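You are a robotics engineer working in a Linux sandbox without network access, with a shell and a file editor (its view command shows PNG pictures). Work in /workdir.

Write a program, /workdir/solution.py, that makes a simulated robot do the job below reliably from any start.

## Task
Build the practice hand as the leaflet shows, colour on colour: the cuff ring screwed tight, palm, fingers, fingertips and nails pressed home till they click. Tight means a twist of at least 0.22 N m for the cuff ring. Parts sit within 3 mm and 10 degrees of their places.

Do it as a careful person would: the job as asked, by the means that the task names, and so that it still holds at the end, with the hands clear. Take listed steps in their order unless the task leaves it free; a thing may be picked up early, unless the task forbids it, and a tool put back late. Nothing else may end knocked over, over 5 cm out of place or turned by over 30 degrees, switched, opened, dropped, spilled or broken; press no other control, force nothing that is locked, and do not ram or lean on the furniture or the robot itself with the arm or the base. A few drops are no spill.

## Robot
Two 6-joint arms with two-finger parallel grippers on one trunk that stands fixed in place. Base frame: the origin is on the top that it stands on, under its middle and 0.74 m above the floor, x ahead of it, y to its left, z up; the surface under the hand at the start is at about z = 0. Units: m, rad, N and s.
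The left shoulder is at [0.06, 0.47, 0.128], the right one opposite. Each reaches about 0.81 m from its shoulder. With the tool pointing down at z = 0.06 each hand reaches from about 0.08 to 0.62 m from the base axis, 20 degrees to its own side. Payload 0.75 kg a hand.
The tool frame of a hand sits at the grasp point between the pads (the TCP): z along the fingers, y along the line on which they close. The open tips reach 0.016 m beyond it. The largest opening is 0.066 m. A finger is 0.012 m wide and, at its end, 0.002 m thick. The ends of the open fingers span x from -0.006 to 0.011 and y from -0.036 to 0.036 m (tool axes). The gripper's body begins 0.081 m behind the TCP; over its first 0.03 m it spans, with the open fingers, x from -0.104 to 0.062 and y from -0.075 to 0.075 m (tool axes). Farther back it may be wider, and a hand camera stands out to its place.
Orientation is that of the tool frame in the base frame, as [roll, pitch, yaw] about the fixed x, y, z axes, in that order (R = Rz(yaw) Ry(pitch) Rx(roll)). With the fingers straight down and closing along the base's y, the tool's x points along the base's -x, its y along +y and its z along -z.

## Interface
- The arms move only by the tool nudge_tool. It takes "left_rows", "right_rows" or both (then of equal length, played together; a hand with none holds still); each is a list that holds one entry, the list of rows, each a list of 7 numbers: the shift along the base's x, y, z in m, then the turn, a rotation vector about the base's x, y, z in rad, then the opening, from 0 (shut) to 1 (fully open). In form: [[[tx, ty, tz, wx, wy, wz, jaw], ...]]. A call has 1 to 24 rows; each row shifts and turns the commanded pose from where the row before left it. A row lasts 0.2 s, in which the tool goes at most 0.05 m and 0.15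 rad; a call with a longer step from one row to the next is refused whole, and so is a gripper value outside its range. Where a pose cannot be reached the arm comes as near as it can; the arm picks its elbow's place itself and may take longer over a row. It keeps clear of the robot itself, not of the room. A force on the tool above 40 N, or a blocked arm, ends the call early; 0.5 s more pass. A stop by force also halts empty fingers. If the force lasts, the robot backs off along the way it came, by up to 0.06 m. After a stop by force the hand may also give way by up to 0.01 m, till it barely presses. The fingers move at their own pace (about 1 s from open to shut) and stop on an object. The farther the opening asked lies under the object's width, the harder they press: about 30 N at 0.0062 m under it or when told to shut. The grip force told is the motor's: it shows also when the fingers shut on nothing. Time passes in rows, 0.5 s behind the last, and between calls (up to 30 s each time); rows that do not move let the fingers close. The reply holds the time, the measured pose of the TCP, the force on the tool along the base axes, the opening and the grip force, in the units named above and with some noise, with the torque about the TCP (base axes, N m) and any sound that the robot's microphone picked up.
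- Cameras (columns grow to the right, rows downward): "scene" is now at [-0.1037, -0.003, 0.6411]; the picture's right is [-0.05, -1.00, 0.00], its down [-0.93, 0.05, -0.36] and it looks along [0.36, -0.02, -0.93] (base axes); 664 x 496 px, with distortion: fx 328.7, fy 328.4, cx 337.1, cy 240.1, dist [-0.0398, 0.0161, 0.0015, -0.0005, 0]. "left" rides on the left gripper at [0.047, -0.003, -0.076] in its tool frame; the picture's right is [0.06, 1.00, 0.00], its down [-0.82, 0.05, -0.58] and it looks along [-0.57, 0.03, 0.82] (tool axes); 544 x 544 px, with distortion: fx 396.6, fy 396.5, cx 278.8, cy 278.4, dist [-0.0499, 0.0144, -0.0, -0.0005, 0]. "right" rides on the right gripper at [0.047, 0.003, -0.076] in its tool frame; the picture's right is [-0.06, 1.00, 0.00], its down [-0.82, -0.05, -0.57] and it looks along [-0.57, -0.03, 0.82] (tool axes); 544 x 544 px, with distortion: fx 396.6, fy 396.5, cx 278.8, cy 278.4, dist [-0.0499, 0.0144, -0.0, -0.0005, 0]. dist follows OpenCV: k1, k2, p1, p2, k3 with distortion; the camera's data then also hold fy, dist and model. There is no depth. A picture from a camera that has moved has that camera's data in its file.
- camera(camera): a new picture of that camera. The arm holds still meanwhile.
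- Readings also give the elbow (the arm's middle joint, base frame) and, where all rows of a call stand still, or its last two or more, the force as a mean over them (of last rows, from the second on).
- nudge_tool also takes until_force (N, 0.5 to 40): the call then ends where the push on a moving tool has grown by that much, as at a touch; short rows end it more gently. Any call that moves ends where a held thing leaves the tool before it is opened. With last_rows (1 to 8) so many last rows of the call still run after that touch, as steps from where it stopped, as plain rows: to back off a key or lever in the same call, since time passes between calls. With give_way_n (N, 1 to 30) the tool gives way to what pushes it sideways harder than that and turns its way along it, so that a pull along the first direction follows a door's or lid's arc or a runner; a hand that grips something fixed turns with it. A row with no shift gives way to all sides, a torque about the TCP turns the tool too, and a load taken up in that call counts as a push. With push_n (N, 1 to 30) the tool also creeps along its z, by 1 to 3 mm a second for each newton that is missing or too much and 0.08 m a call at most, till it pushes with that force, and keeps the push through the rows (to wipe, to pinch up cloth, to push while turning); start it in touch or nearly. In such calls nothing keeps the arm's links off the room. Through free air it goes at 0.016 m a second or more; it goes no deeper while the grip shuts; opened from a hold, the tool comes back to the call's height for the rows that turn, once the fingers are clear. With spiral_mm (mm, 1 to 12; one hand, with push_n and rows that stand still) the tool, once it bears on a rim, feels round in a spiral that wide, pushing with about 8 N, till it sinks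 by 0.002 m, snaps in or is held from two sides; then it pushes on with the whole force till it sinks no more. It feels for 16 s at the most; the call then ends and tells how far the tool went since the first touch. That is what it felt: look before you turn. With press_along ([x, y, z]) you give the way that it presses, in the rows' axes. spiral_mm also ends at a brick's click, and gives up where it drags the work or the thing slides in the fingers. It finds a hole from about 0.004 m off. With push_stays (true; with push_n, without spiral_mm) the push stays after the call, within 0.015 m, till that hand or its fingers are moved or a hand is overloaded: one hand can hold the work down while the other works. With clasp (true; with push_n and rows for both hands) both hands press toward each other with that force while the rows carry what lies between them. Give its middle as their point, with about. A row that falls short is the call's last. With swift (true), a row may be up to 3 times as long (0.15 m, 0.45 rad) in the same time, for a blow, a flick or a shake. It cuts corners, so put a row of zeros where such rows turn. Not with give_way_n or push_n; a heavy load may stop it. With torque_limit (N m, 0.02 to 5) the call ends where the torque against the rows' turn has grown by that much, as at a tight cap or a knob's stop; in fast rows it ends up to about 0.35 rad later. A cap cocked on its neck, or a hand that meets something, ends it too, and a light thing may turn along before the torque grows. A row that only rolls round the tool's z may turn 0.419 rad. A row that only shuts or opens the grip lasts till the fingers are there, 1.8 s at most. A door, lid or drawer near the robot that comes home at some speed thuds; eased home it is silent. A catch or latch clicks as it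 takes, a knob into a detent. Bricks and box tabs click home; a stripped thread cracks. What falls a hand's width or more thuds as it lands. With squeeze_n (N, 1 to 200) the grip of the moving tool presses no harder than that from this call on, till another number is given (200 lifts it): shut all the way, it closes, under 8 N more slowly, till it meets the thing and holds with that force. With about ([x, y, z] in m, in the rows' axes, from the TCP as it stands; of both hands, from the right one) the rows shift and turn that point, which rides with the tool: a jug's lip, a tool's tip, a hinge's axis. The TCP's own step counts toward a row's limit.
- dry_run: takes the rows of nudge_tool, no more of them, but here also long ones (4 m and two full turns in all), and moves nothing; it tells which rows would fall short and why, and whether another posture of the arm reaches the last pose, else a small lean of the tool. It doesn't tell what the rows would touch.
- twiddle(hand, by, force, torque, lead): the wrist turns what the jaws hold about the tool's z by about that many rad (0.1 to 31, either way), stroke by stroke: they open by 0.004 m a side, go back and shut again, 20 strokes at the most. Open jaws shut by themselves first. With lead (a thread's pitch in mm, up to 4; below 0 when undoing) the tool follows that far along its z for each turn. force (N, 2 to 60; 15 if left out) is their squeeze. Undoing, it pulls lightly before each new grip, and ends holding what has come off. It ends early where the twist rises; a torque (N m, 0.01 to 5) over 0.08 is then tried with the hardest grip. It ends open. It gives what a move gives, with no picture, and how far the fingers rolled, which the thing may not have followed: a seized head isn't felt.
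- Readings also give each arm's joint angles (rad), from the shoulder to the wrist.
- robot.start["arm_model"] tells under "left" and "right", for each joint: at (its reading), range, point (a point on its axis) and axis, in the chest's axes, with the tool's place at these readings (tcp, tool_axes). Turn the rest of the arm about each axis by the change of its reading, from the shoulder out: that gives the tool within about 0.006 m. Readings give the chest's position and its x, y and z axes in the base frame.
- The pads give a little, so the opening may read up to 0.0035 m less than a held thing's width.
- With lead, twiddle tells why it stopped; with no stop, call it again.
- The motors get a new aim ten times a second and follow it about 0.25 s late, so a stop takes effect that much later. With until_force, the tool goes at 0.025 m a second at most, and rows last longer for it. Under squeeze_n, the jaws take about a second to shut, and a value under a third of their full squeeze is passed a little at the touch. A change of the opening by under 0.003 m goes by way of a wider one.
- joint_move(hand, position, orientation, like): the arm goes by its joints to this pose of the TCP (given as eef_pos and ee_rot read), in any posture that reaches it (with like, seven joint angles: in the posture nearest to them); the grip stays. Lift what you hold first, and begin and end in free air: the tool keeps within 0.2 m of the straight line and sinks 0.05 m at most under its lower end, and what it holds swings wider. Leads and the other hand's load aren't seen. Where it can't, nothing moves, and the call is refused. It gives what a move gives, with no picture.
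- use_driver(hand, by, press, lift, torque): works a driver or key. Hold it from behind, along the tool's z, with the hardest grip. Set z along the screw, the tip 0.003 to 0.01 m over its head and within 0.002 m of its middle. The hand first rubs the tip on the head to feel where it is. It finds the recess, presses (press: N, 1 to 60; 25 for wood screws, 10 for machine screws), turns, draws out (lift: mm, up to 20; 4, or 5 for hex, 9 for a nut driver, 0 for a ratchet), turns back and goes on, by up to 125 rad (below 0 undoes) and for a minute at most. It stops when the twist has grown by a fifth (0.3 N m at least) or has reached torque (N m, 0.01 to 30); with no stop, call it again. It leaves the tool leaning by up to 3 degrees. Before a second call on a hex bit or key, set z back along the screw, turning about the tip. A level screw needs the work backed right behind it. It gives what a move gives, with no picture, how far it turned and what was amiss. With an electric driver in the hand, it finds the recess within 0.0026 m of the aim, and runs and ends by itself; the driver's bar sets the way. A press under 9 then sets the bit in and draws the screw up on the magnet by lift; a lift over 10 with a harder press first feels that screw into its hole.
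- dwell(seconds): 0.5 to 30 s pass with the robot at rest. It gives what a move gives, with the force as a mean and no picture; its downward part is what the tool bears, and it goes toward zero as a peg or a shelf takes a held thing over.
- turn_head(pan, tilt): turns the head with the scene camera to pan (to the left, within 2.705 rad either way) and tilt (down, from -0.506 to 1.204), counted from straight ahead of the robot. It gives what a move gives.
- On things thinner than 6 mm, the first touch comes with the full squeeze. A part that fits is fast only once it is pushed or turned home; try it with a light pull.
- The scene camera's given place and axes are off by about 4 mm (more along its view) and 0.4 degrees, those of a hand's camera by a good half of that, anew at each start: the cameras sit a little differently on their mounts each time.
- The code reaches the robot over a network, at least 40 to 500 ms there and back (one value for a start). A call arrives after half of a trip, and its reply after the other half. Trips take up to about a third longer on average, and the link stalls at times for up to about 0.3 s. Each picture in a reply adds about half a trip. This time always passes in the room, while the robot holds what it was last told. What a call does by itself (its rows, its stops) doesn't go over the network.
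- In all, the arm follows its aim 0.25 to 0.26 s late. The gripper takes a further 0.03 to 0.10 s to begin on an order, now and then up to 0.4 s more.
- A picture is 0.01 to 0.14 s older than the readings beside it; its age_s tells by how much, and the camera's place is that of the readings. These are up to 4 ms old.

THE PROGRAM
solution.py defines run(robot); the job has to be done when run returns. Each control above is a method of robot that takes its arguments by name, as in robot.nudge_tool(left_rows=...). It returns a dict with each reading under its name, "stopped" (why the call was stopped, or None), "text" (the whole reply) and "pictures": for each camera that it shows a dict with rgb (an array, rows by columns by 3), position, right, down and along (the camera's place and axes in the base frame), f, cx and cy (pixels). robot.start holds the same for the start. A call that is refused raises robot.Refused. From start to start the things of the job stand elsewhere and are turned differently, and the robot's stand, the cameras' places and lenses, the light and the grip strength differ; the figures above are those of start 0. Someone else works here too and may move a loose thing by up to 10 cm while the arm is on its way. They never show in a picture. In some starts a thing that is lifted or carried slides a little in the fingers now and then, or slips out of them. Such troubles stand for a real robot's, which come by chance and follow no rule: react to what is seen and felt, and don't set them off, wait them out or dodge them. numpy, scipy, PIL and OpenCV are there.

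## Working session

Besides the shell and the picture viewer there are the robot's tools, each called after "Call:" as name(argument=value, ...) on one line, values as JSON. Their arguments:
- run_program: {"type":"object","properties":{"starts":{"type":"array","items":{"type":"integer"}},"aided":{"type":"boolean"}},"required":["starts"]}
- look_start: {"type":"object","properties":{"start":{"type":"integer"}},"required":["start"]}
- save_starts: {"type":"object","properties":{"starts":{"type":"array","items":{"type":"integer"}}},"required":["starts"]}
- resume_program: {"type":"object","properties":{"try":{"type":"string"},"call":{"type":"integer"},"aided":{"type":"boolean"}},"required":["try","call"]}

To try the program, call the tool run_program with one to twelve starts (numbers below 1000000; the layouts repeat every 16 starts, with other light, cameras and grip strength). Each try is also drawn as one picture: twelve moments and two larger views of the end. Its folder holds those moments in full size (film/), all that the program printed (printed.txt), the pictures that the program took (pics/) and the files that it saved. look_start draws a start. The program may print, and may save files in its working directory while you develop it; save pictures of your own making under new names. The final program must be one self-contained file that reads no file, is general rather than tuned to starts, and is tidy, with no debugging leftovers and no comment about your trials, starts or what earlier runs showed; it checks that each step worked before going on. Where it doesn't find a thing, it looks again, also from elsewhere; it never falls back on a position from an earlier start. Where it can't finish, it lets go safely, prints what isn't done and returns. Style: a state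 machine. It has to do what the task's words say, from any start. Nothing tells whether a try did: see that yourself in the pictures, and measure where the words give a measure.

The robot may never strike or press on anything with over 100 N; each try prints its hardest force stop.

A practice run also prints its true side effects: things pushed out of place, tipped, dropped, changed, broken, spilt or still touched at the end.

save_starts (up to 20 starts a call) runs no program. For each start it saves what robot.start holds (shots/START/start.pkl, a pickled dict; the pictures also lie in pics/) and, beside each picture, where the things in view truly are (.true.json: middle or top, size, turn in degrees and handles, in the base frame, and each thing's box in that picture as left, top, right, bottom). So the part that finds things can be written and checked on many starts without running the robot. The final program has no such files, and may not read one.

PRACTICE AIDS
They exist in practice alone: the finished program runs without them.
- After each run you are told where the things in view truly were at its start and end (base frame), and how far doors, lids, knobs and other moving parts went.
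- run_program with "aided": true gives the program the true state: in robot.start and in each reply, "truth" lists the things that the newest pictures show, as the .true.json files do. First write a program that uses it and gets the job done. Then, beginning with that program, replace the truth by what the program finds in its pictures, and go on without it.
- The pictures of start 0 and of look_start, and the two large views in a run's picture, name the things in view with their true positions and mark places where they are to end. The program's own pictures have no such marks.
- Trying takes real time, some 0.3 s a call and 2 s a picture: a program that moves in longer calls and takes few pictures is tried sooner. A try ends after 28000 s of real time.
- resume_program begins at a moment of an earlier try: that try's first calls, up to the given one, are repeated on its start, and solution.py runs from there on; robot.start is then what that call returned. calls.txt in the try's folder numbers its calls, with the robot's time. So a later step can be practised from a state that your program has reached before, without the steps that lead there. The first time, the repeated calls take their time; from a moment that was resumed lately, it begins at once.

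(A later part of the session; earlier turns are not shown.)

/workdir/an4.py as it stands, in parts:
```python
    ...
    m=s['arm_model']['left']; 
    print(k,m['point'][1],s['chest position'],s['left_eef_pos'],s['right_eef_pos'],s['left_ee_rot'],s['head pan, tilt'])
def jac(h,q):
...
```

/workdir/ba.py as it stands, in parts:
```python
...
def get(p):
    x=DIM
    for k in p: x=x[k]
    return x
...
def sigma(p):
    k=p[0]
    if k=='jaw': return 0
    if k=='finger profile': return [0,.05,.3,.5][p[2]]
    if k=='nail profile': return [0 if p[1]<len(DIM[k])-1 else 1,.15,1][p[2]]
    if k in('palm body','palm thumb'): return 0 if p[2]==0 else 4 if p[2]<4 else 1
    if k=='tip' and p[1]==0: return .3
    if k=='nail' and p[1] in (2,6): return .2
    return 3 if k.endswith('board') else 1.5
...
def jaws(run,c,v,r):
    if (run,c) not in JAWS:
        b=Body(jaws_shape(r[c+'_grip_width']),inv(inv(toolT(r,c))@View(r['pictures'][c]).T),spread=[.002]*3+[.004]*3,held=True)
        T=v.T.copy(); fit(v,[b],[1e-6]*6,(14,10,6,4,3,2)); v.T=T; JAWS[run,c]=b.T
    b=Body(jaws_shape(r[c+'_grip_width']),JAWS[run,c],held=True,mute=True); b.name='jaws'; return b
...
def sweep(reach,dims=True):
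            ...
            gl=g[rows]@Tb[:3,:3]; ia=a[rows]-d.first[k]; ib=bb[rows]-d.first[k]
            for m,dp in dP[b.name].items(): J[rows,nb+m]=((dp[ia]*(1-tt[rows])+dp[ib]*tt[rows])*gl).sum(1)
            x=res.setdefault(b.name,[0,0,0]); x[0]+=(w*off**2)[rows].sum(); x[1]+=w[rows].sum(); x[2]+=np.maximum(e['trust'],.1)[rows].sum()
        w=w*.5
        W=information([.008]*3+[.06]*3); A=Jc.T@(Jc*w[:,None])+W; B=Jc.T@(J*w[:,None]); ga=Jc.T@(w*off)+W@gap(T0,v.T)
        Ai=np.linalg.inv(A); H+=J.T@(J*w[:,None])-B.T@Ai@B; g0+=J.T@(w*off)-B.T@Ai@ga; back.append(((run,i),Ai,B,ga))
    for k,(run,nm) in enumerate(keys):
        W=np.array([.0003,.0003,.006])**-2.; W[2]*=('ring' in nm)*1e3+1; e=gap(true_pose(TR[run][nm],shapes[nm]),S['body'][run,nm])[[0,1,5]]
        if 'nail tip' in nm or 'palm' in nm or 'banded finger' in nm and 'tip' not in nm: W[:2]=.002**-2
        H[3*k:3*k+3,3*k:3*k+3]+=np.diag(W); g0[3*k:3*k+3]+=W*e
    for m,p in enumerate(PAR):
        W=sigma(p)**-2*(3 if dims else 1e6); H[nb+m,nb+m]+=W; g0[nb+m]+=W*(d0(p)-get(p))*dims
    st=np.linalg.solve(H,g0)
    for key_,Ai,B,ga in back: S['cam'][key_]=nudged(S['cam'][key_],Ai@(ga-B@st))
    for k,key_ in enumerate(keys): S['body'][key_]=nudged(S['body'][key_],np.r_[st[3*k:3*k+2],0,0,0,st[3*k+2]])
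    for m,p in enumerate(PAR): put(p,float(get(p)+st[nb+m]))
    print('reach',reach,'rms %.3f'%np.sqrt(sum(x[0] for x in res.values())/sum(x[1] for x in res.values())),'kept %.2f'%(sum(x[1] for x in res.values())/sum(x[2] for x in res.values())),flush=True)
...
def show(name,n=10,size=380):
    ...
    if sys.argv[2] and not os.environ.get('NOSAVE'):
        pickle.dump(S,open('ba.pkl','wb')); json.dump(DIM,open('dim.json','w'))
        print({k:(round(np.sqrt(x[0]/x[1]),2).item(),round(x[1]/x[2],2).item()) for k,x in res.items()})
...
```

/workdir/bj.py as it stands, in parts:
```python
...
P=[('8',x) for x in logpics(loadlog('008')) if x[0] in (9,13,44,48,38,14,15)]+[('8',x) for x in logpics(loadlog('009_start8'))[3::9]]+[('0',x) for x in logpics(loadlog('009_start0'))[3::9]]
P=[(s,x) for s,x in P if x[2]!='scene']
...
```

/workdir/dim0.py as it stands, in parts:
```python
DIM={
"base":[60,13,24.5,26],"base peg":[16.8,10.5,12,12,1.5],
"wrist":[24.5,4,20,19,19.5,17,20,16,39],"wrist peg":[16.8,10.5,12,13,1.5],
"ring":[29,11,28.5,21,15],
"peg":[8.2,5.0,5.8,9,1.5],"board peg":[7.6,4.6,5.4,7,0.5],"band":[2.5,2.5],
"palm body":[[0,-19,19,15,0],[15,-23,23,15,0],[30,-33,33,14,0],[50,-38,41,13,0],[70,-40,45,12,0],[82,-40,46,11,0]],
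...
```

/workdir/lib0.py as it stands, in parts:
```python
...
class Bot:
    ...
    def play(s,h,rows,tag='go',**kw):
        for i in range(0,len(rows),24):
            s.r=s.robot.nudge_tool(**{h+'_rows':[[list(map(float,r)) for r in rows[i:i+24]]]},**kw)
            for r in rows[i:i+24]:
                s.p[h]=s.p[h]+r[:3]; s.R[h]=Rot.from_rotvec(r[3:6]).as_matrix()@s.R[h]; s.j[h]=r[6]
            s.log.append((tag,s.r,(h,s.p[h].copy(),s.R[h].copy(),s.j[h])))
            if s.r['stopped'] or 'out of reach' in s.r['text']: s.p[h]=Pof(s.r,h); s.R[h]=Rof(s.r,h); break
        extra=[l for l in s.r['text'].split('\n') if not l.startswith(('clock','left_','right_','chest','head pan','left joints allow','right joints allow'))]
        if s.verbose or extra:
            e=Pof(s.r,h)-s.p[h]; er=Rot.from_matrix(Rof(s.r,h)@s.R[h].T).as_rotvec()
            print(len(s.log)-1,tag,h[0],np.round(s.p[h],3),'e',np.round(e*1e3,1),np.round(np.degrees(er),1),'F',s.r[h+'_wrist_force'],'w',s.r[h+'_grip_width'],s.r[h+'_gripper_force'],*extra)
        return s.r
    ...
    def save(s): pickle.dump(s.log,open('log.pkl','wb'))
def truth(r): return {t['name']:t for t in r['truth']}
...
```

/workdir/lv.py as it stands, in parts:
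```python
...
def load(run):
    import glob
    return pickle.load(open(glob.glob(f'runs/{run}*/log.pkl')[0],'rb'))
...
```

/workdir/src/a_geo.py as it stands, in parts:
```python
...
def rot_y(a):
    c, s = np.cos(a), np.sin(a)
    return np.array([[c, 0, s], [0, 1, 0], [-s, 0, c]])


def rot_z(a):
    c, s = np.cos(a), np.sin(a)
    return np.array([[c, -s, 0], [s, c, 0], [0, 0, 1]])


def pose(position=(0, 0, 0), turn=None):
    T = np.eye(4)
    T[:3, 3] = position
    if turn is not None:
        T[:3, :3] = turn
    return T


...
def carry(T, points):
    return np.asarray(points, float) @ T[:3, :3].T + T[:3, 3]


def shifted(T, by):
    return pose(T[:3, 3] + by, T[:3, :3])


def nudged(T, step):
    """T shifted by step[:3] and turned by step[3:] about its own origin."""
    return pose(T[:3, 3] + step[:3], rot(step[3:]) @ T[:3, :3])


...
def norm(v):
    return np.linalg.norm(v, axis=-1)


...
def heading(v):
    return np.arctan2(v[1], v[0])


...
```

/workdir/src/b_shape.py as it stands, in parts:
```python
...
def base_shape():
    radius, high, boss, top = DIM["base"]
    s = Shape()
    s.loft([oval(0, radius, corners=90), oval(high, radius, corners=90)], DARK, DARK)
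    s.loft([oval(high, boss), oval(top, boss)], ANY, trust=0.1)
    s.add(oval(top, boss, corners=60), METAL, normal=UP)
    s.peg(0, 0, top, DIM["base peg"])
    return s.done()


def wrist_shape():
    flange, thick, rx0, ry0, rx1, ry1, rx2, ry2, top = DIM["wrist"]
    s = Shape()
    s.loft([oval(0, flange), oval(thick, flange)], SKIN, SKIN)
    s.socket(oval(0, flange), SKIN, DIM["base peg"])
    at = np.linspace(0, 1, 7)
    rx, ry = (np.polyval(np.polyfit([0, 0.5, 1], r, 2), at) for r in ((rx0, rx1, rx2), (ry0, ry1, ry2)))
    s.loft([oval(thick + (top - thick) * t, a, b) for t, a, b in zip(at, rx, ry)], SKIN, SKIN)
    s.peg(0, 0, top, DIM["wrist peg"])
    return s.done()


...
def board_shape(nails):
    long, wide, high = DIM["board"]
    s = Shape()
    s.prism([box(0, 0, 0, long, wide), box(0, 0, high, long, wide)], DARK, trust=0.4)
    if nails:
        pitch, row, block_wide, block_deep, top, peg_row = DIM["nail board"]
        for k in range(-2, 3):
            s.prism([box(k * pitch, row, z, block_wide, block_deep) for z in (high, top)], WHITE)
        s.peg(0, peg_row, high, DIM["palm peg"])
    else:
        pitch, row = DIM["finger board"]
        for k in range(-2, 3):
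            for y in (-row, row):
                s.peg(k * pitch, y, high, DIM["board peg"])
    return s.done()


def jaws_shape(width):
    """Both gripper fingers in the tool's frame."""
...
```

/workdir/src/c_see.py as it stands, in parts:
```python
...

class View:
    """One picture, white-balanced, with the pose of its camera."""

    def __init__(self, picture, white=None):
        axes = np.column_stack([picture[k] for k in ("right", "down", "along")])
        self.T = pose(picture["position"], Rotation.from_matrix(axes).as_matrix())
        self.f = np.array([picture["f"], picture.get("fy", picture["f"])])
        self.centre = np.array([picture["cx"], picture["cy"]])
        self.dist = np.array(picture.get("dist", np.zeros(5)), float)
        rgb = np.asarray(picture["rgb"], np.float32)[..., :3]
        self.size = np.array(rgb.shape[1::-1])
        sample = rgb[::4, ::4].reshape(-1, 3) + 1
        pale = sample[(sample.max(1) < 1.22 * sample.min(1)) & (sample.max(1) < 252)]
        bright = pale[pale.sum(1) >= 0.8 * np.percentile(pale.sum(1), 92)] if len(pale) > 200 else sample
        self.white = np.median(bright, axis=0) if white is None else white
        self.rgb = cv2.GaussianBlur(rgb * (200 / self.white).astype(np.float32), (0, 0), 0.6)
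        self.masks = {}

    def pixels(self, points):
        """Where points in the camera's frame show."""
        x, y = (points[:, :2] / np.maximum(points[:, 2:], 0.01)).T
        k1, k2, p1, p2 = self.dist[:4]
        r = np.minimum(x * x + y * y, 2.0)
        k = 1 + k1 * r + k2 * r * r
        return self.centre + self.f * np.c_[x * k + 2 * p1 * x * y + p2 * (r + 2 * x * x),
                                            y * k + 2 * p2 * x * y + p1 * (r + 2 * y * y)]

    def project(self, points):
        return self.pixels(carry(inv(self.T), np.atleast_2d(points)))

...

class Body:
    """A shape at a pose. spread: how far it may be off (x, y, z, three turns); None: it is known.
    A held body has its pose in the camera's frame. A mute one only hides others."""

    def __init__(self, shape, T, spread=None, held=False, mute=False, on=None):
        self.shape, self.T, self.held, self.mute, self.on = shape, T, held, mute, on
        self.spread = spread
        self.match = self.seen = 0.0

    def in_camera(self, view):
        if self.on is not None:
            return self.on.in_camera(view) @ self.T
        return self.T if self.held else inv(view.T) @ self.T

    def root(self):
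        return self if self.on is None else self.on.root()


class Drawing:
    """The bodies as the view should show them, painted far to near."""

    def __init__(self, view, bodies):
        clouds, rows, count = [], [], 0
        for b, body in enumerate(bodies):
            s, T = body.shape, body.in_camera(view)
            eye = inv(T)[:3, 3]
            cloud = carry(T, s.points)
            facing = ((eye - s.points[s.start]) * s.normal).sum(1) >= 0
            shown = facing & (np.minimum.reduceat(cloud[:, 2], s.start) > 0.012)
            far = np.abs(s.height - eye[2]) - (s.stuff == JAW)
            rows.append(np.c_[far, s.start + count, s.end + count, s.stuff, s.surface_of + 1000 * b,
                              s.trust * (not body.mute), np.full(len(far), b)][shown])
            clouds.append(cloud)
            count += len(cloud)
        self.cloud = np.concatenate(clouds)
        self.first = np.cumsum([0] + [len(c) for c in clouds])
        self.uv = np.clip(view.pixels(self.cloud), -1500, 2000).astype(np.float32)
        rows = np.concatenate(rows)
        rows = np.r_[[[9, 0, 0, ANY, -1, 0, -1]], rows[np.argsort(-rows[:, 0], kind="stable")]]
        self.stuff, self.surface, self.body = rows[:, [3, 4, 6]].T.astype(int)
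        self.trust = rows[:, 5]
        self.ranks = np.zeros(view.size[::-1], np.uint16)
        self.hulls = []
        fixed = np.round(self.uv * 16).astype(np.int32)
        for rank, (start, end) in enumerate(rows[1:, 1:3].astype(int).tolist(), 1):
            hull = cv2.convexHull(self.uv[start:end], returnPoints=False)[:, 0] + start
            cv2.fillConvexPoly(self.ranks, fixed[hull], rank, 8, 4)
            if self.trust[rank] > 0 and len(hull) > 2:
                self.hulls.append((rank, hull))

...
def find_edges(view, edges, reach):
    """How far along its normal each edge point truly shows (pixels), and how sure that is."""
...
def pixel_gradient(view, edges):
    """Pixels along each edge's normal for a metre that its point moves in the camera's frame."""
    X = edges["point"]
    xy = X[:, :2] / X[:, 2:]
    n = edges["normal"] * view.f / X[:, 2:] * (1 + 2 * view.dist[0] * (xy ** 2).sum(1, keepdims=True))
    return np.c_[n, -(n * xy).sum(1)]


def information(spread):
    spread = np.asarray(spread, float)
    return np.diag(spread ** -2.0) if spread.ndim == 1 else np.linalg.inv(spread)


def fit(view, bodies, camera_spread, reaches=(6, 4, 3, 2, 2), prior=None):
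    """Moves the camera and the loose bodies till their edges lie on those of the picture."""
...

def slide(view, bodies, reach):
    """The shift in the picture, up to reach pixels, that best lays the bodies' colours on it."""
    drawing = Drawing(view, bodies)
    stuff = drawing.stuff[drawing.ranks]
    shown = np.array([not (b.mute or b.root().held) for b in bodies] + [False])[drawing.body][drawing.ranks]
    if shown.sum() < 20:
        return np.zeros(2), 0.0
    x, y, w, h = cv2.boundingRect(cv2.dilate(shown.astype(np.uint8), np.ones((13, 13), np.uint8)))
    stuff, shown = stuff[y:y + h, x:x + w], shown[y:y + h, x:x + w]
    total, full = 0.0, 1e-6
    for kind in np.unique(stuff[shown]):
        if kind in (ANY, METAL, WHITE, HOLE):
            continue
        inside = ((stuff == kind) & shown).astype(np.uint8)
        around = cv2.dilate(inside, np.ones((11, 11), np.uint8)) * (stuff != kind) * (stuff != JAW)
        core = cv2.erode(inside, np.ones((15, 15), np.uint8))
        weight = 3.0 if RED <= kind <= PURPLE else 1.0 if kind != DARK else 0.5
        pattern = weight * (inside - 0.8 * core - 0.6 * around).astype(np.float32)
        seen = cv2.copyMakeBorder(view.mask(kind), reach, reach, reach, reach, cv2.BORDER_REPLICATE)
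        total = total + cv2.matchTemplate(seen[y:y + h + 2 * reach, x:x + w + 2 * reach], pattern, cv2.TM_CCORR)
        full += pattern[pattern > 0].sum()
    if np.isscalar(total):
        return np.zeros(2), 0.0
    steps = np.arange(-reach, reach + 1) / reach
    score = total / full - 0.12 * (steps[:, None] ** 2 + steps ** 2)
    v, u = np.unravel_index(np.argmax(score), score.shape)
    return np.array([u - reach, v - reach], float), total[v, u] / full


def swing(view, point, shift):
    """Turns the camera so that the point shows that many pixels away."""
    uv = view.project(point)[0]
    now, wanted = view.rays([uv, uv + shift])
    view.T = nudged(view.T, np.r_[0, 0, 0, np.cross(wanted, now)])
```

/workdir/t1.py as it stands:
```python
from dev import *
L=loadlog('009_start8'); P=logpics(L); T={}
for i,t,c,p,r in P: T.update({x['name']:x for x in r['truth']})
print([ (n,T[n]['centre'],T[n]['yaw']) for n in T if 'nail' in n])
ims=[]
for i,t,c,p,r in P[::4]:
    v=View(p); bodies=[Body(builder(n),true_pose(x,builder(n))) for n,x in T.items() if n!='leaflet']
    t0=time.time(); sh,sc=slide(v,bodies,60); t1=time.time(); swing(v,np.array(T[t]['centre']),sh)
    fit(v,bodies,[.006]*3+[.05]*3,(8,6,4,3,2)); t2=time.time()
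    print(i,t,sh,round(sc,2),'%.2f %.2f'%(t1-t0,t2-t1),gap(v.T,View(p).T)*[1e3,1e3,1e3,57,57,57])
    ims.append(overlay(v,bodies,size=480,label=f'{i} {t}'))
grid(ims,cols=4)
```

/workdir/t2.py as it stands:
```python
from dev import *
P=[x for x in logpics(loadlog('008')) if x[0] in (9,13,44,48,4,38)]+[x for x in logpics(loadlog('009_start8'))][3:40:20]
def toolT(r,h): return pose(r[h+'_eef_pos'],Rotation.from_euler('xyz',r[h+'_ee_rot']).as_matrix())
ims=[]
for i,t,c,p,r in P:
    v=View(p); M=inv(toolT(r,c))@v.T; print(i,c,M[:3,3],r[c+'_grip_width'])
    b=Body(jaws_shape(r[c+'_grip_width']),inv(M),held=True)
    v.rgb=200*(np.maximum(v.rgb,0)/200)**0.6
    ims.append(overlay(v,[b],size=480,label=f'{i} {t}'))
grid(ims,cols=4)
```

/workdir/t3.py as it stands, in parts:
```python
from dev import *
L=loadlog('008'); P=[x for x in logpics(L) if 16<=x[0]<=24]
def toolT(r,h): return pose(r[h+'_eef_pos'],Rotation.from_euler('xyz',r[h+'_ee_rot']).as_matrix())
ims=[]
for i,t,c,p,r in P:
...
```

```bash
cd /workdir; python3 - <<'E'
import json,numpy as np
D=json.load(open('dim.json'))
def r(x,n=1): return np.round(x,n).tolist()
D['base']=[59.8,13,24.6,26]; D['base peg']=[16.8,10.5,12,12,1.5]; D['wrist peg']=[16.8,10.5,12,13,1.5]
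D['wrist']=[24.3,4,19.9,18.5,19.6,16.4,20,15.8,36]; D['ring']=[28.8,11,28.4,21.1,15]; D['peg']=[8.4,5.25,6,9,1.2]; D['band']=[3,4]
for c,x,z,rad in zip(("red","yellow","green","blue","purple"),(-64.5,-33,-9,15,37.5),(50,96,100,96,88),(11.1,9.8,10.1,9.5,8.9)): D[c+' stub']=[x,z,rad]
for c,b,z in zip(("red","yellow","green","blue","purple"),(-5,-4,-1,2,5),(28,40,45,42,31)): D[c+' finger']=r(D[c+' finger'][:2],2)+[b,z]
for c,s,z in zip(("red","yellow","green","blue","purple"),(21,25,28,26,21),(36,40,43,41,36)): D[c+' tip']=r(D[c+' tip'][:2],2)+[s,z]+r(D[c+' tip'][4:]); D[c+' nail']=r(D[c+' nail'])
D['finger profile']=[[t,s,k,0] for t,s,k,y in r(D['finger profile'],2)]
for k in ('tip','nail','nail profile'): D[k]=r(D[k],2)
D['board']=[249.6,109.2,10]; D['nail board']=[48,-35.9,19.7,13.8,18,18]; D['finger board']=[48,32]; D['board peg']=r(D['board peg'])
for k in ('palm body','palm thumb'): D[k]=[r(x[:4])+[0] for x in D[k]]
json.dump(D,open('dim.json','w')); print(D)
s=open('src/c_see.py').read()
a=s.index('class Body:'); b=s.index('class Drawing:')
s=s[:a]+'''class Body:
    """A shape at a pose: in the base frame, or in the frame of what it is on (a body or a hand)."""

    def __init__(self, shape, T, on=None):
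        self.shape, self.T, self.on = shape, T, on
        self.mute = False
        self.match = self.seen = 0.0

    @property
    def place(self):
        return self.T if self.on is None else self.on.place @ self.T

    def chain(self):
        return [self] + ([] if self.on is None else self.on.chain())

    def shift(self, step):
        self.T = nudged(self.T, step)


'''+s[b:]
s=s.replace('''            s, T = body.shape, body.in_camera(view)
''','''            s, T = body.shape, inv(view.T) @ body.place
''')
a=s.index('def information('); b=s.index('def slide(')
s=s[:a]+'''def fit(view, bodies, loose, prior, reaches, starts=None):
    """Moves the loose things till the bodies' edges lie on the picture's. The first of them carries
    the camera; prior is their joint covariance. Gives the whole step and the new covariance."""
    starts = starts or [thing.T for thing in loose]
    carrier, size = loose[0], 6 * len(loose)
    chains = [body.chain() for body in bodies]
    moves = np.array([[thing in chain for chain in chains] for thing in loose], float)
    moves[0] -= 1
    H = H0 = np.linalg.inv(prior)
    for body in bodies:
        body.match = body.seen = 0.0
    for reach in reaches:
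        edges = Drawing(view, bodies).edges()
        if edges is None or len(edges["uv"]) < 8:
            break
        offset, score = find_edges(view, edges, reach)
        g = pixel_gradient(view, edges) @ view.T[:3, :3].T
        X = carry(view.T, edges["point"])
        J = np.zeros((len(g), size))
        for k, thing in enumerate(loose):
            share = moves[k, edges["body"]]
            rows, place = share != 0, thing.place
            axes = place[:3, :3] @ thing.T[:3, :3].T
            J[rows, 6 * k:6 * k + 6] = share[rows, None] * np.c_[
                g[rows] @ axes, np.cross(X[rows] - place[:3, 3], g[rows]) @ axes]
        pull = H0 @ np.concatenate([gap(T0, thing.T) for T0, thing in zip(starts, loose)])
        step = np.zeros(size)
        for width in np.array([0.8, 0.5, 0.3, 0.3]) * reach:
            w = score * edges["trust"] / (1 + ((offset - J @ step) / width) ** 2) ** 2
            H = H0 + J.T @ (J * w[:, None])
            step = np.linalg.solve(H, pull + J.T @ (w * offset))
        for k, thing in enumerate(loose):
            thing.T = nudged(thing.T, step[6 * k:6 * k + 6])
        good = np.minimum(score / 0.4, 1) * np.exp(-0.5 * ((offset - J @ step) / 0.8) ** 2)
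        plain = edges["trust"] * np.where(edges["inside"] == edges["outside"], 0.25, 1)
        for k, body in enumerate(bodies):
            rows = edges["body"] == k
            body.seen = plain[rows].sum()
            body.match = (good * plain)[rows].sum() / (body.seen + 1e-6)
    return np.concatenate([gap(thing.T, T0) for T0, thing in zip(starts, loose)]), np.linalg.inv(H)


'''+s[b:]
s=s.replace("starts = starts or [thing.T for thing in loose]\n    carrier, size = loose[0], 6 * len(loose)","starts = starts or [thing.T for thing in loose]\n    size = 6 * len(loose)")
s=s.replace("shown = np.array([not (b.mute or b.root().held) for b in bodies] + [False])","shown = np.array([not b.mute and b in moving for b in bodies] + [False])").replace("def slide(view, bodies, reach):","def slide(view, bodies, moving, reach):").replace("best lays the bodies' colours on it","best lays the moving bodies' colours on it")
s=s[:s.index('def swing(')].rstrip()+'\n'
s=s.replace('''    def __init__(self, picture, white=None):
        axes = np.column_stack([picture[k] for k in ("right", "down", "along")])
        self.T = pose(picture["position"], Rotation.from_matrix(axes).as_matrix())
''','''    def __init__(self, picture, carrier, eye):
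        self.carrier, self.eye = carrier, eye
''').replace("self.white = np.median(bright, axis=0) if white is None else white","self.white = np.median(bright, axis=0)").replace('''    def pixels(self, points):''','''    @property
    def T(self):
        return self.carrier.T @ self.eye

    def pixels(self, points):''').replace('''class View:
    """One picture, white-balanced, with the pose of its camera."""
''','''def camera_pose(picture):
    axes = np.column_stack([picture[k] for k in ("right", "down", "along")])
    return pose(picture["position"], Rotation.from_matrix(axes).as_matrix())


class View:
    """One picture, white-balanced. Its camera has the pose eye on a carrier."""
''')
open('src/c_see.py','w').write(s)
E
mkdir -p old; cp ba.py bj.py an*.py t1.py t2.py t3.py dev.py old/; rm ba.py bj.py an*.py t1.py t2.py t3.py k0.py
cat > src/d_arm.py <<'E'
# ---------------------------------------------------------------- the arms

UPPER_ARM = np.array([0.05955, 0.0, 0.3])
FOREARM, HAND = 0.3, 0.2
LOWEST = np.array([-3.05, -1.81, 0.04, -3.05, 0.15, -3.05])
HIGHEST = np.array([3.05, 1.22, 3.1, 3.05, 2.199, 3.05])
STIFFNESS = np.array([43.0, 265.0, 227.0, 10.0, 37.0, 10.4])       # N m per rad
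SLACK = np.array([0.28, 0.5, 0.45, 0.25, 0.25, 0.3]) * DEG         # what a joint's friction holds back
OPENING = 0.066
DOWN = np.diag([-1.0, 1.0, -1.0])


def links(shoulder, q):
    """The tool's pose, and a point on each joint's axis and that axis."""
    waist = rot_z(q[0])
    upper = waist @ rot_y(q[1])
    fore = upper @ rot_y(q[2]) @ rot_z(q[3])
    tool = fore @ rot_y(q[4]) @ rot_z(q[5])
    elbow = shoulder + upper @ UPPER_ARM
    wrist = elbow + FOREARM * fore[:, 2]
    return (pose(wrist + HAND * tool[:, 2], tool), np.array([shoulder, shoulder, elbow, wrist, wrist, wrist]),
            np.array([UP, waist[:, 1], waist[:, 1], fore[:, 2], fore[:, 1], tool[:, 2]]))


def jacobian(shoulder, q, point):
    _, points, axes = links(shoulder, q)
    return np.r_[np.cross(axes, point - points).T, axes.T]


def joints_for(shoulder, T):
    """The joint angles for one pose or many; NaN where the arm is too short."""
    R = T[..., :3, :3]
    w = T[..., :3, 3] - HAND * R[..., 2] - shoulder
    waist, out = np.arctan2(w[..., 1], w[..., 0]), np.hypot(w[..., 0], w[..., 1])
    upper, crook = norm(UPPER_ARM), np.arctan2(UPPER_ARM[0], UPPER_ARM[2])
    c = ((w * w).sum(-1) - upper ** 2 - FOREARM ** 2) / (2 * upper * FOREARM)
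    bend = np.arccos(np.where(np.abs(c) < 1, c, np.nan))
    lift = np.arctan2(out, w[..., 2]) - np.arctan2(FOREARM * np.sin(bend), upper + FOREARM * np.cos(bend))
    cw, sw, cp, sp = np.cos(waist), np.sin(waist), np.cos(lift + bend), np.sin(lift + bend)
    x, y, z = (np.einsum("...i,...ij->...j", np.stack(axis, -1), R)
               for axis in ((cw * cp, sw * cp, -sp), (-sw, cw, 0 * cw), (cw * sp, sw * sp, cp)))
    return np.stack([waist, lift - crook, bend + crook, np.arctan2(y[..., 2], x[..., 2]),
                     np.arccos(np.clip(z[..., 2], -1, 1)), np.arctan2(z[..., 1], -z[..., 0])], -1)


def leeway(q):
    """How far the joints are from their limits, a stretched elbow counting as one."""
    return np.nan_to_num(np.minimum(np.minimum(q - LOWEST, HIGHEST - q).min(-1), q[..., 2] - 0.5), nan=-9)


class Belief:
    """The joint covariance of all that is estimated. Each owner holds its own mean and can shift it."""

    def __init__(self):
        self.slots, self.P = {}, np.zeros((0, 0))

    def reset(self, owner, spread):
        if owner not in self.slots:
            self.slots[owner] = slice(len(self.P), len(self.P) + len(spread))
            self.P = np.pad(self.P, (0, len(spread)))
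        self.fade(owner, np.zeros(len(spread)), spread)

    def fade(self, owner, keep, spread):
        slot = self.slots[owner]
        self.P[slot] *= keep[:, None]
        self.P[:, slot] *= keep
        self.P[slot, slot] += covariance(spread)

    def loosen(self, owner, spread):
        self.fade(owner, np.ones(len(spread)), spread)

    def spread(self, owner):
        return np.sqrt(np.diag(self.P)[self.slots[owner]])

    def map(self, owners):
        """How the owners' poses follow from the state."""
        G = np.zeros((6 * len(owners), len(self.P)))
        for k, owner in enumerate(owners):
            G[6 * k:6 * k + 6, self.slots[owner]] = owner.sway()
        return G

    def learn(self, G, prior, step, posterior):
        gain = np.linalg.solve(prior, G @ self.P).T
        self.P -= gain @ (prior - posterior) @ gain.T
        self.P = (self.P + self.P.T) / 2
        change = gain @ step
        for owner, slot in self.slots.items():
            owner.shift(change[slot])


def covariance(spread):
    spread = np.asarray(spread, float)
    return np.diag(spread ** 2) if spread.ndim == 1 else spread


class Arm:
    """One arm. T is the true pose of its jaws: the readings, with the errors learnt so far."""

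    PLAY = 0.12 * DEG

    def __init__(self, robot, side, belief):
        self.robot, self.side, self.belief = robot, side, belief
        start = robot.start
        self.shoulder = np.array(start["chest position"]) + start["arm_model"][side]["point"][1]
        self.offsets, self.play, self.flange = np.zeros(6), np.zeros(6), pose([0.0016, 0.0009, 0.001])
        belief.reset(self, np.r_[np.array([1.5, 1, 1, 3.5, 2, 3]) * DEG, [self.PLAY] * 6,
                                 [1.2 * MM] * 3, [0.25 * DEG] * 3])
        self.slack, self.jaw, self.held, self.q = np.zeros(6), 1.0, None, None
        self.jaws = Body(None, np.eye(4), self)
        self.take(start)
        self.told_eye = self.eye = inv(self.told) @ camera_pose(start["pictures"][side])

    @property
    def place(self):
        return self.T

    def chain(self):
        return [self]

    def shift(self, step):
        self.offsets, self.play = self.offsets + step[:6], self.play + step[6:12]
        self.flange = nudged(self.flange, step[12:])
        self.T = self.pose_at(self.q)

    def sway(self):
        J = jacobian(self.shoulder, self.q + self.offsets, self.T[:3, 3])
        return np.c_[J, J, np.kron(np.eye(2), self.T[:3, :3])]

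    def pose_at(self, q):
        return links(self.shoulder, q + self.offsets + self.play)[0] @ self.flange

    def joints_at(self, T):
        """The joint readings at which the jaws truly have this pose."""
        return joints_for(self.shoulder, T @ inv(self.flange)) - self.offsets - self.play

    def take(self, reply):
        self.reply = reply
        self.force = np.array(reply[self.side + "_wrist_force"])
        self.width = reply[self.side + "_grip_width"]
        self.jaws.shape = jaws_shape(self.width)
        turn = Rotation.from_euler("xyz", reply[self.side + "_ee_rot"]).as_matrix()
        self.is_at(pose(reply[self.side + "_eef_pos"], turn))

    def is_at(self, told):
        self.told = told
        q = joints_for(self.shoulder, told)
        if np.isnan(q).any():
            q = self.q
        if self.q is not None:
            keep = np.exp(-np.abs(q - self.q).max() / 0.15 - 0.01)
            self.play = self.play * keep
            self.belief.fade(self, np.r_[np.ones(6), [keep] * 6, np.ones(6)],
                             np.r_[[0.02 * DEG * (1 - keep)] * 6, [self.PLAY * np.sqrt(1 - keep ** 2)] * 6, np.zeros(6)])
        self.q = q
        self.T = self.pose_at(q)

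    def call(self, tool, **arguments):
        self.take(getattr(self.robot, tool)(**arguments))
        return self.reply

    def send(self, rows, **options):
        for k in range(0, len(rows), 24):
            self.call("nudge_tool", **{self.side + "_rows": [np.array(rows[k:k + 24]).tolist()]}, **options)
            if self.reply["stopped"]:
                self.slack[:] = 0
                return False
        return True

    def follow(self, path, jaw=None, pace=1.0, rest=0, **options):
        """Takes the command from the present reading through these joint readings."""
        self.jaw = self.jaw if jaw is None else jaw
        start, slack, rows = self.q, self.slack, []
        for a, b in zip([start] + list(path), path):
            count = 1
            while True:
                poses = [links(self.shoulder, q)[0] for q in np.linspace(a, b, count + 1)]
                steps = np.array([gap(B, A) for A, B in zip(poses, poses[1:])])
                over = max(norm(steps[:, :3]).max() / 0.047, norm(steps[:, 3:]).max() / 0.143) / pace
                if over <= 1:
                    break
                count = int(np.ceil(count * over))
            rows += [np.r_[step, self.jaw] for step in steps]
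            slack = np.clip(slack + b - a, -SLACK, SLACK)
        before = self.slack
        done = self.send(rows + [np.r_[np.zeros(6), self.jaw]] * rest, **options)
        if done:
            small = np.abs(np.array(path) - start).max() < 0.08
            self.slack = np.clip(before + path[-1] - self.q, -SLACK, SLACK) if small else slack
        return done

    def ahead_of(self, q, last=None):
        """The command that brings the joints to q against their friction."""
        way = q - (self.q if last is None else last)
        return q + SLACK * np.clip(way / (0.08 * DEG), -1, 1) - self.slack

    def line(self, T, pitch=0.02):
        """Joint readings along the straight way to T."""
        step = gap(T, self.T)
        count = int(np.ceil(max(norm(step[:3]) / pitch, norm(step[3:]) / (5 * pitch), 1)))
        return [self.joints_at(nudged(self.T, step * k / count)) for k in range(1, count + 1)]

    def go(self, T, pitch=0.02, **options):
        path = self.line(T, pitch)
        if leeway(np.array(path)).min() < -0.1:
            return False
        path = [self.ahead_of(q, last) for last, q in zip([self.q] + path, path)]
        return self.follow(path, **options)

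    def grip(self, jaw, **options):
        self.jaw = jaw
        return self.send([np.r_[np.zeros(6), jaw]] * 2, **options)

    def picture(self):
        picture = self.robot.camera(camera=self.side)["pictures"][self.side]
        self.is_at(camera_pose(picture) @ inv(self.told_eye))
        return View(picture, self, self.eye)
E
cat > src/e_world.py <<'E'
# ---------------------------------------------------------------- what is where

STANDING = np.array([0.01, 0.01, 0.0002, 0.15 * DEG, 0.15 * DEG, 10 * DEG])
SEATED = np.array([0.0002, 0.0002, 0.0002, 0.3 * DEG, 0.3 * DEG, 1.0 * DEG])
SHAPE_ERROR = np.array([0.00012] * 3 + [0.25 * DEG] * 3)
CAMERA_ERROR = np.array([0.0001] * 3 + [0.05 * DEG] * 3)
GOOD_MATCH = 0.5


def shape_of(name):
    colour, _, kind = name.rpartition(" ")
    if kind == "board":
        return board_shape(colour == "nail")
    if colour:
        return dict(finger=finger_shape, tip=tip_shape, nail=nail_shape)[kind](colour)
    return dict(base=base_shape, wrist=wrist_shape, ring=ring_shape, palm=palm_shape)[kind]()


def seat_of(name):
    """The part that this one goes on, and its pose there."""
    colour, _, kind = name.rpartition(" ")
    if kind == "wrist":
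        return "base", pose([0, 0, DIM["base"][3] * MM])
    if kind == "ring":
        return "base", pose([0, 0, 0.019])
    if kind == "palm":
        return "wrist", pose([0, 0, DIM["wrist"][8] * MM])
    if kind == "finger":
        x, z, _ = DIM[colour + " stub"]
        return "palm", pose(np.array([x, 0, z]) * MM)
    if kind == "tip":
        x, z = DIM[colour + " finger"][2:]
        return colour + " finger", pose(np.array([x, 0, z]) * MM)
    _, _, z, _, _, y = DIM[colour + " tip"]
    return colour + " tip", pose(np.array([0, -y, z]) * MM)


class Thing(Body):
    def __init__(self, name, T=None, on=None):
        super().__init__(shape_of(name), T, on)
        self.name = name
        self.colour, _, self.kind = name.rpartition(" ")

    @staticmethod
    def sway():
        return np.eye(6)

    @property
    def middle(self):
        return carry(self.place, self.shape.middle)


class World:
    def __init__(self, robot):
        self.robot, self.belief, self.things = robot, Belief(), {}
        self.arms = [Arm(robot, side, self.belief) for side in ("left", "right")]

    def __getitem__(self, name):
        return self.things[name]

    def put(self, name, T, spread, on=None):
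        thing = self.things.setdefault(name, Thing(name))
        thing.T, thing.on = T, on
        self.belief.reset(thing, spread)
        return thing

    def move_to(self, thing, on, spread):
        """The thing now rides on another, or on nothing."""
        self.put(thing.name, thing.place if on is None else inv(on.place) @ thing.place, spread, on)

    def find_jaws(self, arm):
        """Measures where the camera sits between the jaws."""
        view = arm.picture()
        fit(view, [arm.jaws], [arm, arm.jaws], covariance([1e-6] * 6 + [0.002] * 3 + [0.004] * 3), (14, 10, 6, 4, 3, 2))
        if arm.jaws.match > 0.3:
            arm.eye = inv(arm.jaws.T) @ arm.eye
        arm.jaws.T, arm.jaws.mute = np.eye(4), True

    def in_sight(self, view, farthest=0.45):
        seen = []
        for thing in self.things.values():
            x = carry(inv(view.T), thing.middle)
            radius = norm(thing.shape.high - thing.shape.low) / 2
            if np.abs(x[:2]).max() < radius + 0.72 * x[2] + 0.02 and norm(x) < farthest + radius:
                seen.append(thing)
        return seen

    def look(self, arm, subjects=(), view=None):
        """Takes a picture and learns from it. False, with nothing learnt, if a subject does not show."""
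        view = view or arm.picture()
        things = self.in_sight(view)
        bodies = things + [arm.jaws]
        loose = [arm] + [t for t in self.things.values() if any(t in thing.chain() for thing in things)]
        G = self.belief.map(loose)
        prior = G @ self.belief.P @ G.T + covariance(np.r_[CAMERA_ERROR, np.tile(SHAPE_ERROR, len(loose) - 1)])
        starts = [thing.T for thing in loose]
        for thing in things:
            thing.mute = any(isinstance(t, Arm) and t is not arm for t in thing.chain())
        self.line_up(view, bodies, loose, prior, [s for s in subjects if s in things] or things)
        step, posterior = fit(view, bodies, loose, prior, (8, 5, 3), starts)
        for thing in things:
            thing.mute = thing.match < 0.7 * GOOD_MATCH and thing not in subjects
        step, posterior = fit(view, bodies, loose, prior, (2.5, 2), starts)
        for thing, T in zip(loose, starts):
            thing.T = T
        self.view, self.bodies = view, bodies
        if any(s not in things or s.match < GOOD_MATCH or s.seen < 8 for s in subjects):
            return False
        self.belief.learn(G, prior, step, posterior)
        return True

    def line_up(self, view, bodies, loose, prior, subjects):
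        """A first, coarse step: each subject that may be far off is slid onto its colours in the picture."""
        starts, step = [thing.T for thing in loose], np.zeros(len(prior))
        for subject in subjects:
            point = subject.middle
            uv = view.project(point)[0]
            by_point = np.array([(view.project(point + 1e-4 * e)[0] - uv) / 1e-4 for e in np.eye(3)]).T
            J = np.zeros((2, len(prior)))
            for k, thing in enumerate(loose):
                share = (thing in subject.chain()) - (k == 0)
                axes = thing.place[:3, :3] @ thing.T[:3, :3].T
                J[:, 6 * k:6 * k + 6] = share * np.c_[by_point @ axes, np.cross(point - thing.place[:3, 3], by_point) @ axes]
            S = J @ prior @ J.T
            doubt = np.sqrt(np.linalg.eigvalsh(S)[-1])
            if doubt < 3.5 or subject.mute:
                continue
            shift, score = slide(view, bodies, [subject], int(min(3 * doubt + 4, 90)))
            if score > 0.35:
                gain = prior @ J.T @ np.linalg.inv(S + 2.0 ** 2 * np.eye(2))
                step, prior = step + gain @ shift, prior - gain @ J @ prior
                for k, thing in enumerate(loose):
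                    thing.T = nudged(starts[k], step[6 * k:6 * k + 6])
E
cat > dev.py <<'E'
"""loads the src pieces into one namespace, with development helpers"""
import glob,pickle,json,os,sys,time
def _load():
    g=globals()
    if not os.path.exists('/workdir/src/a_size.py'): g['DIM']=json.load(open('/workdir/dim.json'))
    for f in sorted(glob.glob('/workdir/src/[a-z]_*.py')): exec(compile(open(f).read(),f,'exec'),g)
_load()
np.set_printoptions(precision=2,suppress=True,linewidth=220)
from PIL import Image
U=np.array([1e3]*3+[57.3]*3)
def overlay(view,bodies,r=None,centre=None,size=400,label='',flip=True):
    d=Drawing(view,bodies); e=d.edges(2.5)
    im=np.clip(view.rgb,0,255).astype(np.uint8)
    if centre is None: centre=view.size/2
    if r is None: r=view.size.max()/2
    s=size/(2*r); M=np.array([[s,0,size/2-s*centre[0]],[0,s,size/2-s*centre[1]]])
    if flip: M=np.array([[-s,0,size/2+s*centre[0]],[0,-s,size/2+s*centre[1]]])
    im=cv2.warpAffine(im,M,(size,size),flags=cv2.INTER_CUBIC)
    if e is not None and len(e['uv']):
        off,sc=find_edges(view,e,2)
        for uv,o,c in zip(e['uv']@M[:,:2].T+M[:,2],off,sc):
            cv2.circle(im,tuple(int(x) for x in np.round(uv*4)),3,(0,255,0) if c>.15 and abs(o)<1 else (255,0,255),-1,cv2.LINE_AA,2)
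    cv2.putText(im,label,(2,12),0,0.42,(255,255,0),1,cv2.LINE_AA)
    return im
def grid(ims,out='/workdir/v/m.png',cols=5):
    ims=list(ims); cols=min(cols,len(ims)); ims+= [np.zeros_like(ims[0])]*(-len(ims)%cols)
    Image.fromarray(np.vstack([np.hstack(ims[i:i+cols]) for i in range(0,len(ims),cols)])).save(out)
def myname(n):
    for k in ('base','wrist','ring','palm'):
        if k in n: return k
    if 'board' in n or n=='leaflet': return n
    return n.split('-')[0].split()[0]+(' nail' if 'nail' in n else ' tip' if 'tip' in n else ' finger')
def true_pose(t):
    s=shape_of(myname(t['name'])); R=rot_z(t['yaw']*DEG); m=s.middle.copy(); m[2]=0
    return pose(np.r_[t['centre'][:2],t['foot_top_z'][0]+(0.006 if 'nail tip' in t['name'] else 0)]-R@m,R)
def layout(start):
    T={}
    for f in glob.glob(f'/workdir/shots/{start%16}/pics/*.true.json'):
        d=json.load(open(f)); T.update({myname(x['name']):x for x in (d if isinstance(d,list) else d['things'])})
    return T
class Tap:
    """stands in for the robot: counts calls, keeps truth and prints unusual text"""
    def __init__(s,robot): s.r=robot; s.start=robot.start; s.Refused=robot.Refused; s.n=0; s.pics=0; s.truth={}; s.note(robot.start); s.clock=0
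    def note(s,r): s.truth.update({myname(t['name']):t for t in r.get('truth',[])}); s.clock=r.get('clock',getattr(s,'clock',0))
    def __getattr__(s,k):
        def f(**kw):
            r=getattr(s.r,k)(**kw); s.n+=1; s.pics+=k=='camera'; s.note(r)
            extra=[l for l in r['text'].split('\n') if l and not l.startswith(('clock','left_','right_','chest','head pan','left joints allow','right joints allow','picture','The picture'))]
            if k not in('camera',) and (extra or r.get('stopped')): print('   [%d %s]'%(s.n,k),r.get('stopped'),*extra)
            return r
        return f
E
ls shots/8 shots/8/pics; head -c 600 shots/8/pics/*scene.true.json
```

```text
{'base': [59.8, 13, 24.6, 26], 'base peg': [16.8, 10.5, 12, 12, 1.5], 'wrist': [24.3, 4, 19.9, 18.5, 19.6, 16.4, 20, 15.8, 36], 'wrist peg': [16.8, 10.5, 12, 13, 1.5], 'ring': [28.8, 11, 28.4, 21.1, 15], 'peg': [8.4, 5.25, 6, 9, 1.2], 'band': [3, 4], 'palm body': [[0.0, -19.8, 19.2, 16.1, 0], [15.0, -23.2, 23.3, 16.2, 0], [30.0, -32.4, 33.9, 15.1, 0], [50.0, -39.8, 42.0, 13.8, 0], [70.0, -41.3, 46.3, 12.9, 0], [82.0, -40.1, 46.1, 11.0, 0]], 'palm thumb': [[20.0, -45.0, -20.0, 7.9, 0], [28.0, -65.3, -20.0, 13.4, 0], [36.0, -71.0, -35.0, 10.8, 0], [42.0, -72.0, -49.9, 10.4, 0]], 'red stub': [-64.5, 50, 11.1], 'yellow stub': [-33, 96, 9.8], 'green stub': [-9, 100, 10.1], 'blue stub': [15, 96, 9.5], 'purple stub': [37.5, 88, 8.9], 'finger profile': [[0.1, 1.03, -0.0, 0], [0.2, 1.03, -0.01, 0], [0.3, 1.02, 0.03, 0], [0.4, 1.0, 0.12, 0], [0.45, 0.98, 0.25, 0], [0.5, 0.96, 0.38, 0], [0.6, 1.01, 0.58, 0], [0.7, 1.03, 0.79, 0], [0.8, 1.02, 0.95, 0], [0.9, 1.01, 1.0, 0]], 'red finger': [10.93, 10.31, -5, 28], 'yellow finger': [9.41, 8.92, -4, 40], 'green finger': [9.72, 9.23, -1, 45], 'blue finger': [9.16, 8.69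, 2, 42], 'purple finger': [8.51, 8.13, 5, 31], 'tip': [0.92, 0.32, 7.16, 1.85], 'red tip': [10.3, 9.95, 21, 36, 3.1, 4.7], 'yellow tip': [8.94, 8.57, 25, 40, 2.6, 4.3], 'green tip': [9.17, 8.79, 28, 43, 2.8, 4.4], 'blue tip': [8.63, 8.29, 26, 41, 2.6, 4.4], 'purple tip': [8.07, 7.73, 21, 36, 2.4, 4.0], 'nail': [2.02, 9.53, 0.96, 6.0, 2.0, 6.0, 0.94], 'nail profile': [[0.0, 0.67, 0.6], [2.0, 0.86, 0.12], [4.5, 1.01, 0.02], [9.0, 1.04, -0.04], [13.0, 1.02, -0.03], [17.0, 0.98, -0.03], [22.0, 0.88, 0.01], [26.0, 0.72, -0.05], [28.5, 0.48, -0.1], [29.01, 0.2, 0.09]], 'red nail': [16.5, 5.0], 'yellow nail': [14.4, 3.9], 'green nail': [14.9, 4.3], 'blue nail': [13.8, 3.8], 'purple nail': [13.2, 3.7], 'board': [249.6, 109.2, 10], 'nail board': [48, -35.9, 19.7, 13.8, 18, 18], 'finger board': [48, 32], 'jaw': [[15.6, -2.6, 7.3, 0, 1.8], [-10, -11.7, 12.5, 2.5, 12.8], [-50, -26.1, 21, 6.6, 29.6]], 'board peg': [7.3, 4.5, 5.1, 6.2, -0.1], 'palm peg': [15.5, 9.8, 11.0, 10.0, 0.5]}
shots/8:
pics
start.pkl

shots/8/pics:
000_left.json
000_left.png
000_left.true.json
000_right.json
000_right.png
000_right.true.json
000_scene.json
000_scene.png
000_scene.true.json
{"time_s": 0.0, "things": [{"name": "practice hand base", "centre": [0.211, 0.017, 0.019], "size": [0.12, 0.12, 0.038], "yaw": 8.0, "tilt": 0, "foot_top_z": [0.0, 0.038], "box": [323, 196, 368, 238]}, {"name": "wrist piece", "centre": [0.059, 0.199, 0.025], "size": [0.049, 0.049, 0.049], "yaw": -80.0, "tilt": 0, "foot_top_z": [0.0, 0.049], "box": [256, 255, 278, 275]}, {"name": "cuff ring", "centre": [0.075, -0.132, 0.008], "size": [0.058, 0.058, 0.015], "yaw": -136.0, "tilt": 0, "foot_top_z": [0.0, 0.015], "box": [389, 259, 414, 283]}, {"name": "palm piece", "centre": [0.331, -0.139, 0.055], 
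```

```bash
cd /workdir; cat > xp.py <<'E'
"""helpers for physical experiments"""
from dev import *
import dev
IMS=[]
def lean(az,tilt): return rot_z(az)@rot_y(-tilt)@DOWN
def grasp(point,az,tilt,depth=.008):
    R=lean(az,tilt); return pose(np.array(point)-R@[.0024,0,depth],R)
def fresh(robot,start):
    r=Tap(robot); w=World(r); T=layout(start); T.update(r.truth)
    for n,t in T.items():
        if n!='leaflet': w.put(n,true_pose(t),STANDING*[.15,.15,1,1,1,.2])
    for a in w.arms: w.find_jaws(a)
    return w
def save(w,tag):
    r=w.robot; w.robot=None; v=getattr(w,'view',None); w.view=None
    for a in w.arms: a.robot=None
    pickle.dump((w,r.n,r.truth),open(f'cp_{tag}.pkl','wb')); w.robot=r; w.view=v
    for a in w.arms: a.robot=r
    print('CHECKPOINT',tag,'call',r.n,'pics',r.pics)
def load(robot,run,tag):
    w,n,tr=pickle.load(open(glob.glob(f'/workdir/runs/{run}*/cp_{tag}.pkl')[0],'rb')); w.robot=r=Tap(robot); r.n=n; r.truth=tr
    for a in w.arms: a.robot=r
    return w
def look(w,a,subs,tag='',r=130):
    subs=[w[s] for s in subs]; before=a.T; rel=[inv(a.T)@s.place for s in subs]
    ok=w.look(a,subs)
    print(' look',w.robot.n,tag,ok,*['| %s m%.2f n%d d%s'%(s.name,s.match,s.seen,np.round(gap(a.T@inv(before)@before@inv(a.T)@s.place,a.T@x)*U,1)) for s,x in zip(subs,rel)])
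    c=w.view.project(subs[0].middle)[0] if subs else None
    IMS.append(overlay(w.view,w.bodies,r=r if subs else None,centre=c,size=380,label=f'{w.robot.n} {tag}')); Image.fromarray(IMS[-1]).save('o_%03d.png'%w.robot.n)
    return ok
def travel(a,T,z=.2,jaw=None):
    up=a.T if a.T[2,3]>z-.01 else shifted(a.T,[0,0,z-a.T[2,3]]); top=T if T[2,3]>z else shifted(T,[0,0,z-T[2,3]])
    if up is not a.T: a.go(up)
    q=a.joints_at(top)
    if leeway(q)<0: print('UNREACH',q); return False
    a.follow([q],jaw=jaw); return a.go(T)
def settle(a,T,point,tol=.0006,n=4):
    for k in range(n+1):
        e=carry(T,point)-carry(a.T,point)
        if norm(e[:2])<tol and abs(e[2])<3*tol or k==n: break
        a.go(T)
    print(' settle',k,e*1e3,gap(T,a.T)[3:]/DEG)
def pick(w,a,name,G,jaw,z=.2,lift=.04):
    t=w[name]; back=lambda d: shifted(t.place@G,[0,0,d])
    travel(a,back(.06),z,jaw); look(w,a,[name],'far')
    a.go(back(.028)); look(w,a,[name],'near')
    a.go(back(.012)); a.go(back(.004)); settle(a,back(0),[0,0,.008],.001,2)
    a.grip(0); print(' gripped',a.width,a.reply[a.side+'_gripper_force'],'in hand',gap(inv(a.T)@t.place,inv(G))*U)
    w.move_to(t,a,[.001,.001,.0015,2*DEG,3*DEG,3*DEG]); a.held=t
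    a.go(shifted(a.T,[0,0,lift])); look(w,a,[name],'held'); print('   in hand',gap(t.T,inv(G))*U,w.belief.spread(t)*U)
def seat(w,name):
    p,T=seat_of(name); return w[p].place@T
def off(w,name): return gap(inv(seat(w,name))@w[name].place,np.eye(4))*U
def hover(w,a,name,h):
    return shifted(seat(w,name),[0,0,h])@inv(w[name].T)
def rep(w,a,name,tag): print(' ',w.robot.n,tag,'off',off(w,name),'F',a.force,'T',a.reply[a.side+'_torque'],'w',a.width)
def push(a,point,F,**kw):
    """adds the command offset for this force at the point"""
    J=jacobian(a.shoulder,a.q,point); dq=J[:3].T@np.array(F,float)/STIFFNESS; s=a.slack.copy()
    r=a.follow([a.q+dq],**kw); return r
def sheet(name='sheet.png'): grid(IMS,name)
E
cat > solution.py <<'E'
import sys; sys.path.insert(0,'/workdir')
from xp import *
def run(robot):
  try:
    w=fresh(robot,8); L,R=w.arms
    # turn the base with the right arm
    b=w['base']; az=heading(b.place[:3,3]-R.shoulder)-8*DEG
    G=grasp([0,0,.0215],az-40*DEG,0,.0115)
    travel(R,shifted(b.place@G,[0,0,.09]),.2,1.0); look(w,R,['base'],'far',250)
    R.go(shifted(b.place@G,[0,0,.04])); look(w,R,['base'],'near',250)
    R.go(shifted(b.place@G,[0,0,.012])); settle(R,b.place@G,[0,0,.01],.0015,2); R.grip(0); print(R.width)
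    w.move_to(b,R,[.001]*3+[.01]*3); goal=pose([.2,-.04,0],rot_z(90*DEG))
    R.go(goal@inv(b.T),pace=.5); look(w,R,['base'],'turned',250); print(gap(goal,b.place)*U,R.force)
    R.grip(1); w.put('base',pose(np.r_[b.place[:2,3],0],rot_z(heading(b.place[:3,0]))),STANDING*[.2,.2,1,1,1,.3])
    R.go(shifted(R.T,[0,0,.08])); look(w,R,['base'],'free',250); print(gap(goal,b.place)*U,w.robot.truth['base'])
    travel(R,pose([.25,-.35,.25],lean(.5,0)))
    save(w,'base')
    # wrist by the left arm
    t=w['wrist']; G=grasp([0,0,.022],180*DEG,0)
    for g in (0,180):
        G=grasp([0,0,.022],g*DEG,0); print(g,L.joints_at(t.place@G),L.joints_at(seat(w,'wrist')@G))
    pick(w,L,'wrist',G,.85)
    travel(L,hover(w,L,'wrist',.05),.16); look(w,L,['base','wrist'],'over',200); rep(w,L,'wrist','over')
    L.go(hover(w,L,'wrist',.025)); look(w,L,['base','wrist'],'over',200); rep(w,L,'wrist','over')
    for h in (.020,.016,.013):
        L.go(hover(w,L,'wrist',h)); rep(w,L,'wrist','h%g'%h)
    look(w,L,['base','wrist'],'at',200); rep(w,L,'wrist','at')
    save(w,'wristover')
    for h in (.010,.006,.002,-.002):
        L.go(hover(w,L,'wrist',h)); rep(w,L,'wrist','h%g'%h)
    for k in range(3):
        push(L,t.place[:3,3],[0,0,-4]); rep(w,L,'wrist','push')
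    look(w,L,['base','wrist'],'pressed',200); rep(w,L,'wrist','pressed')
    push(L,t.place[:3,3],[0,0,12]); rep(w,L,'wrist','eased')
    L.grip(.85); w.put('wrist',seat_of('wrist')[1],SEATED*5,w['base']); L.held=None
    L.go(shifted(L.T,[0,0,.05])); look(w,L,['wrist','base'],'after',200); rep(w,L,'wrist','after')
    travel(L,pose([.25,.35,.25],lean(-.5,0)))
    save(w,'wrist')
    for a in w.arms: print(a.offsets/DEG,gap(a.flange,np.eye(4))*U,w.belief.spread(a)[:6]/DEG)
  finally: sheet()
E
```

```text
(no output)
```

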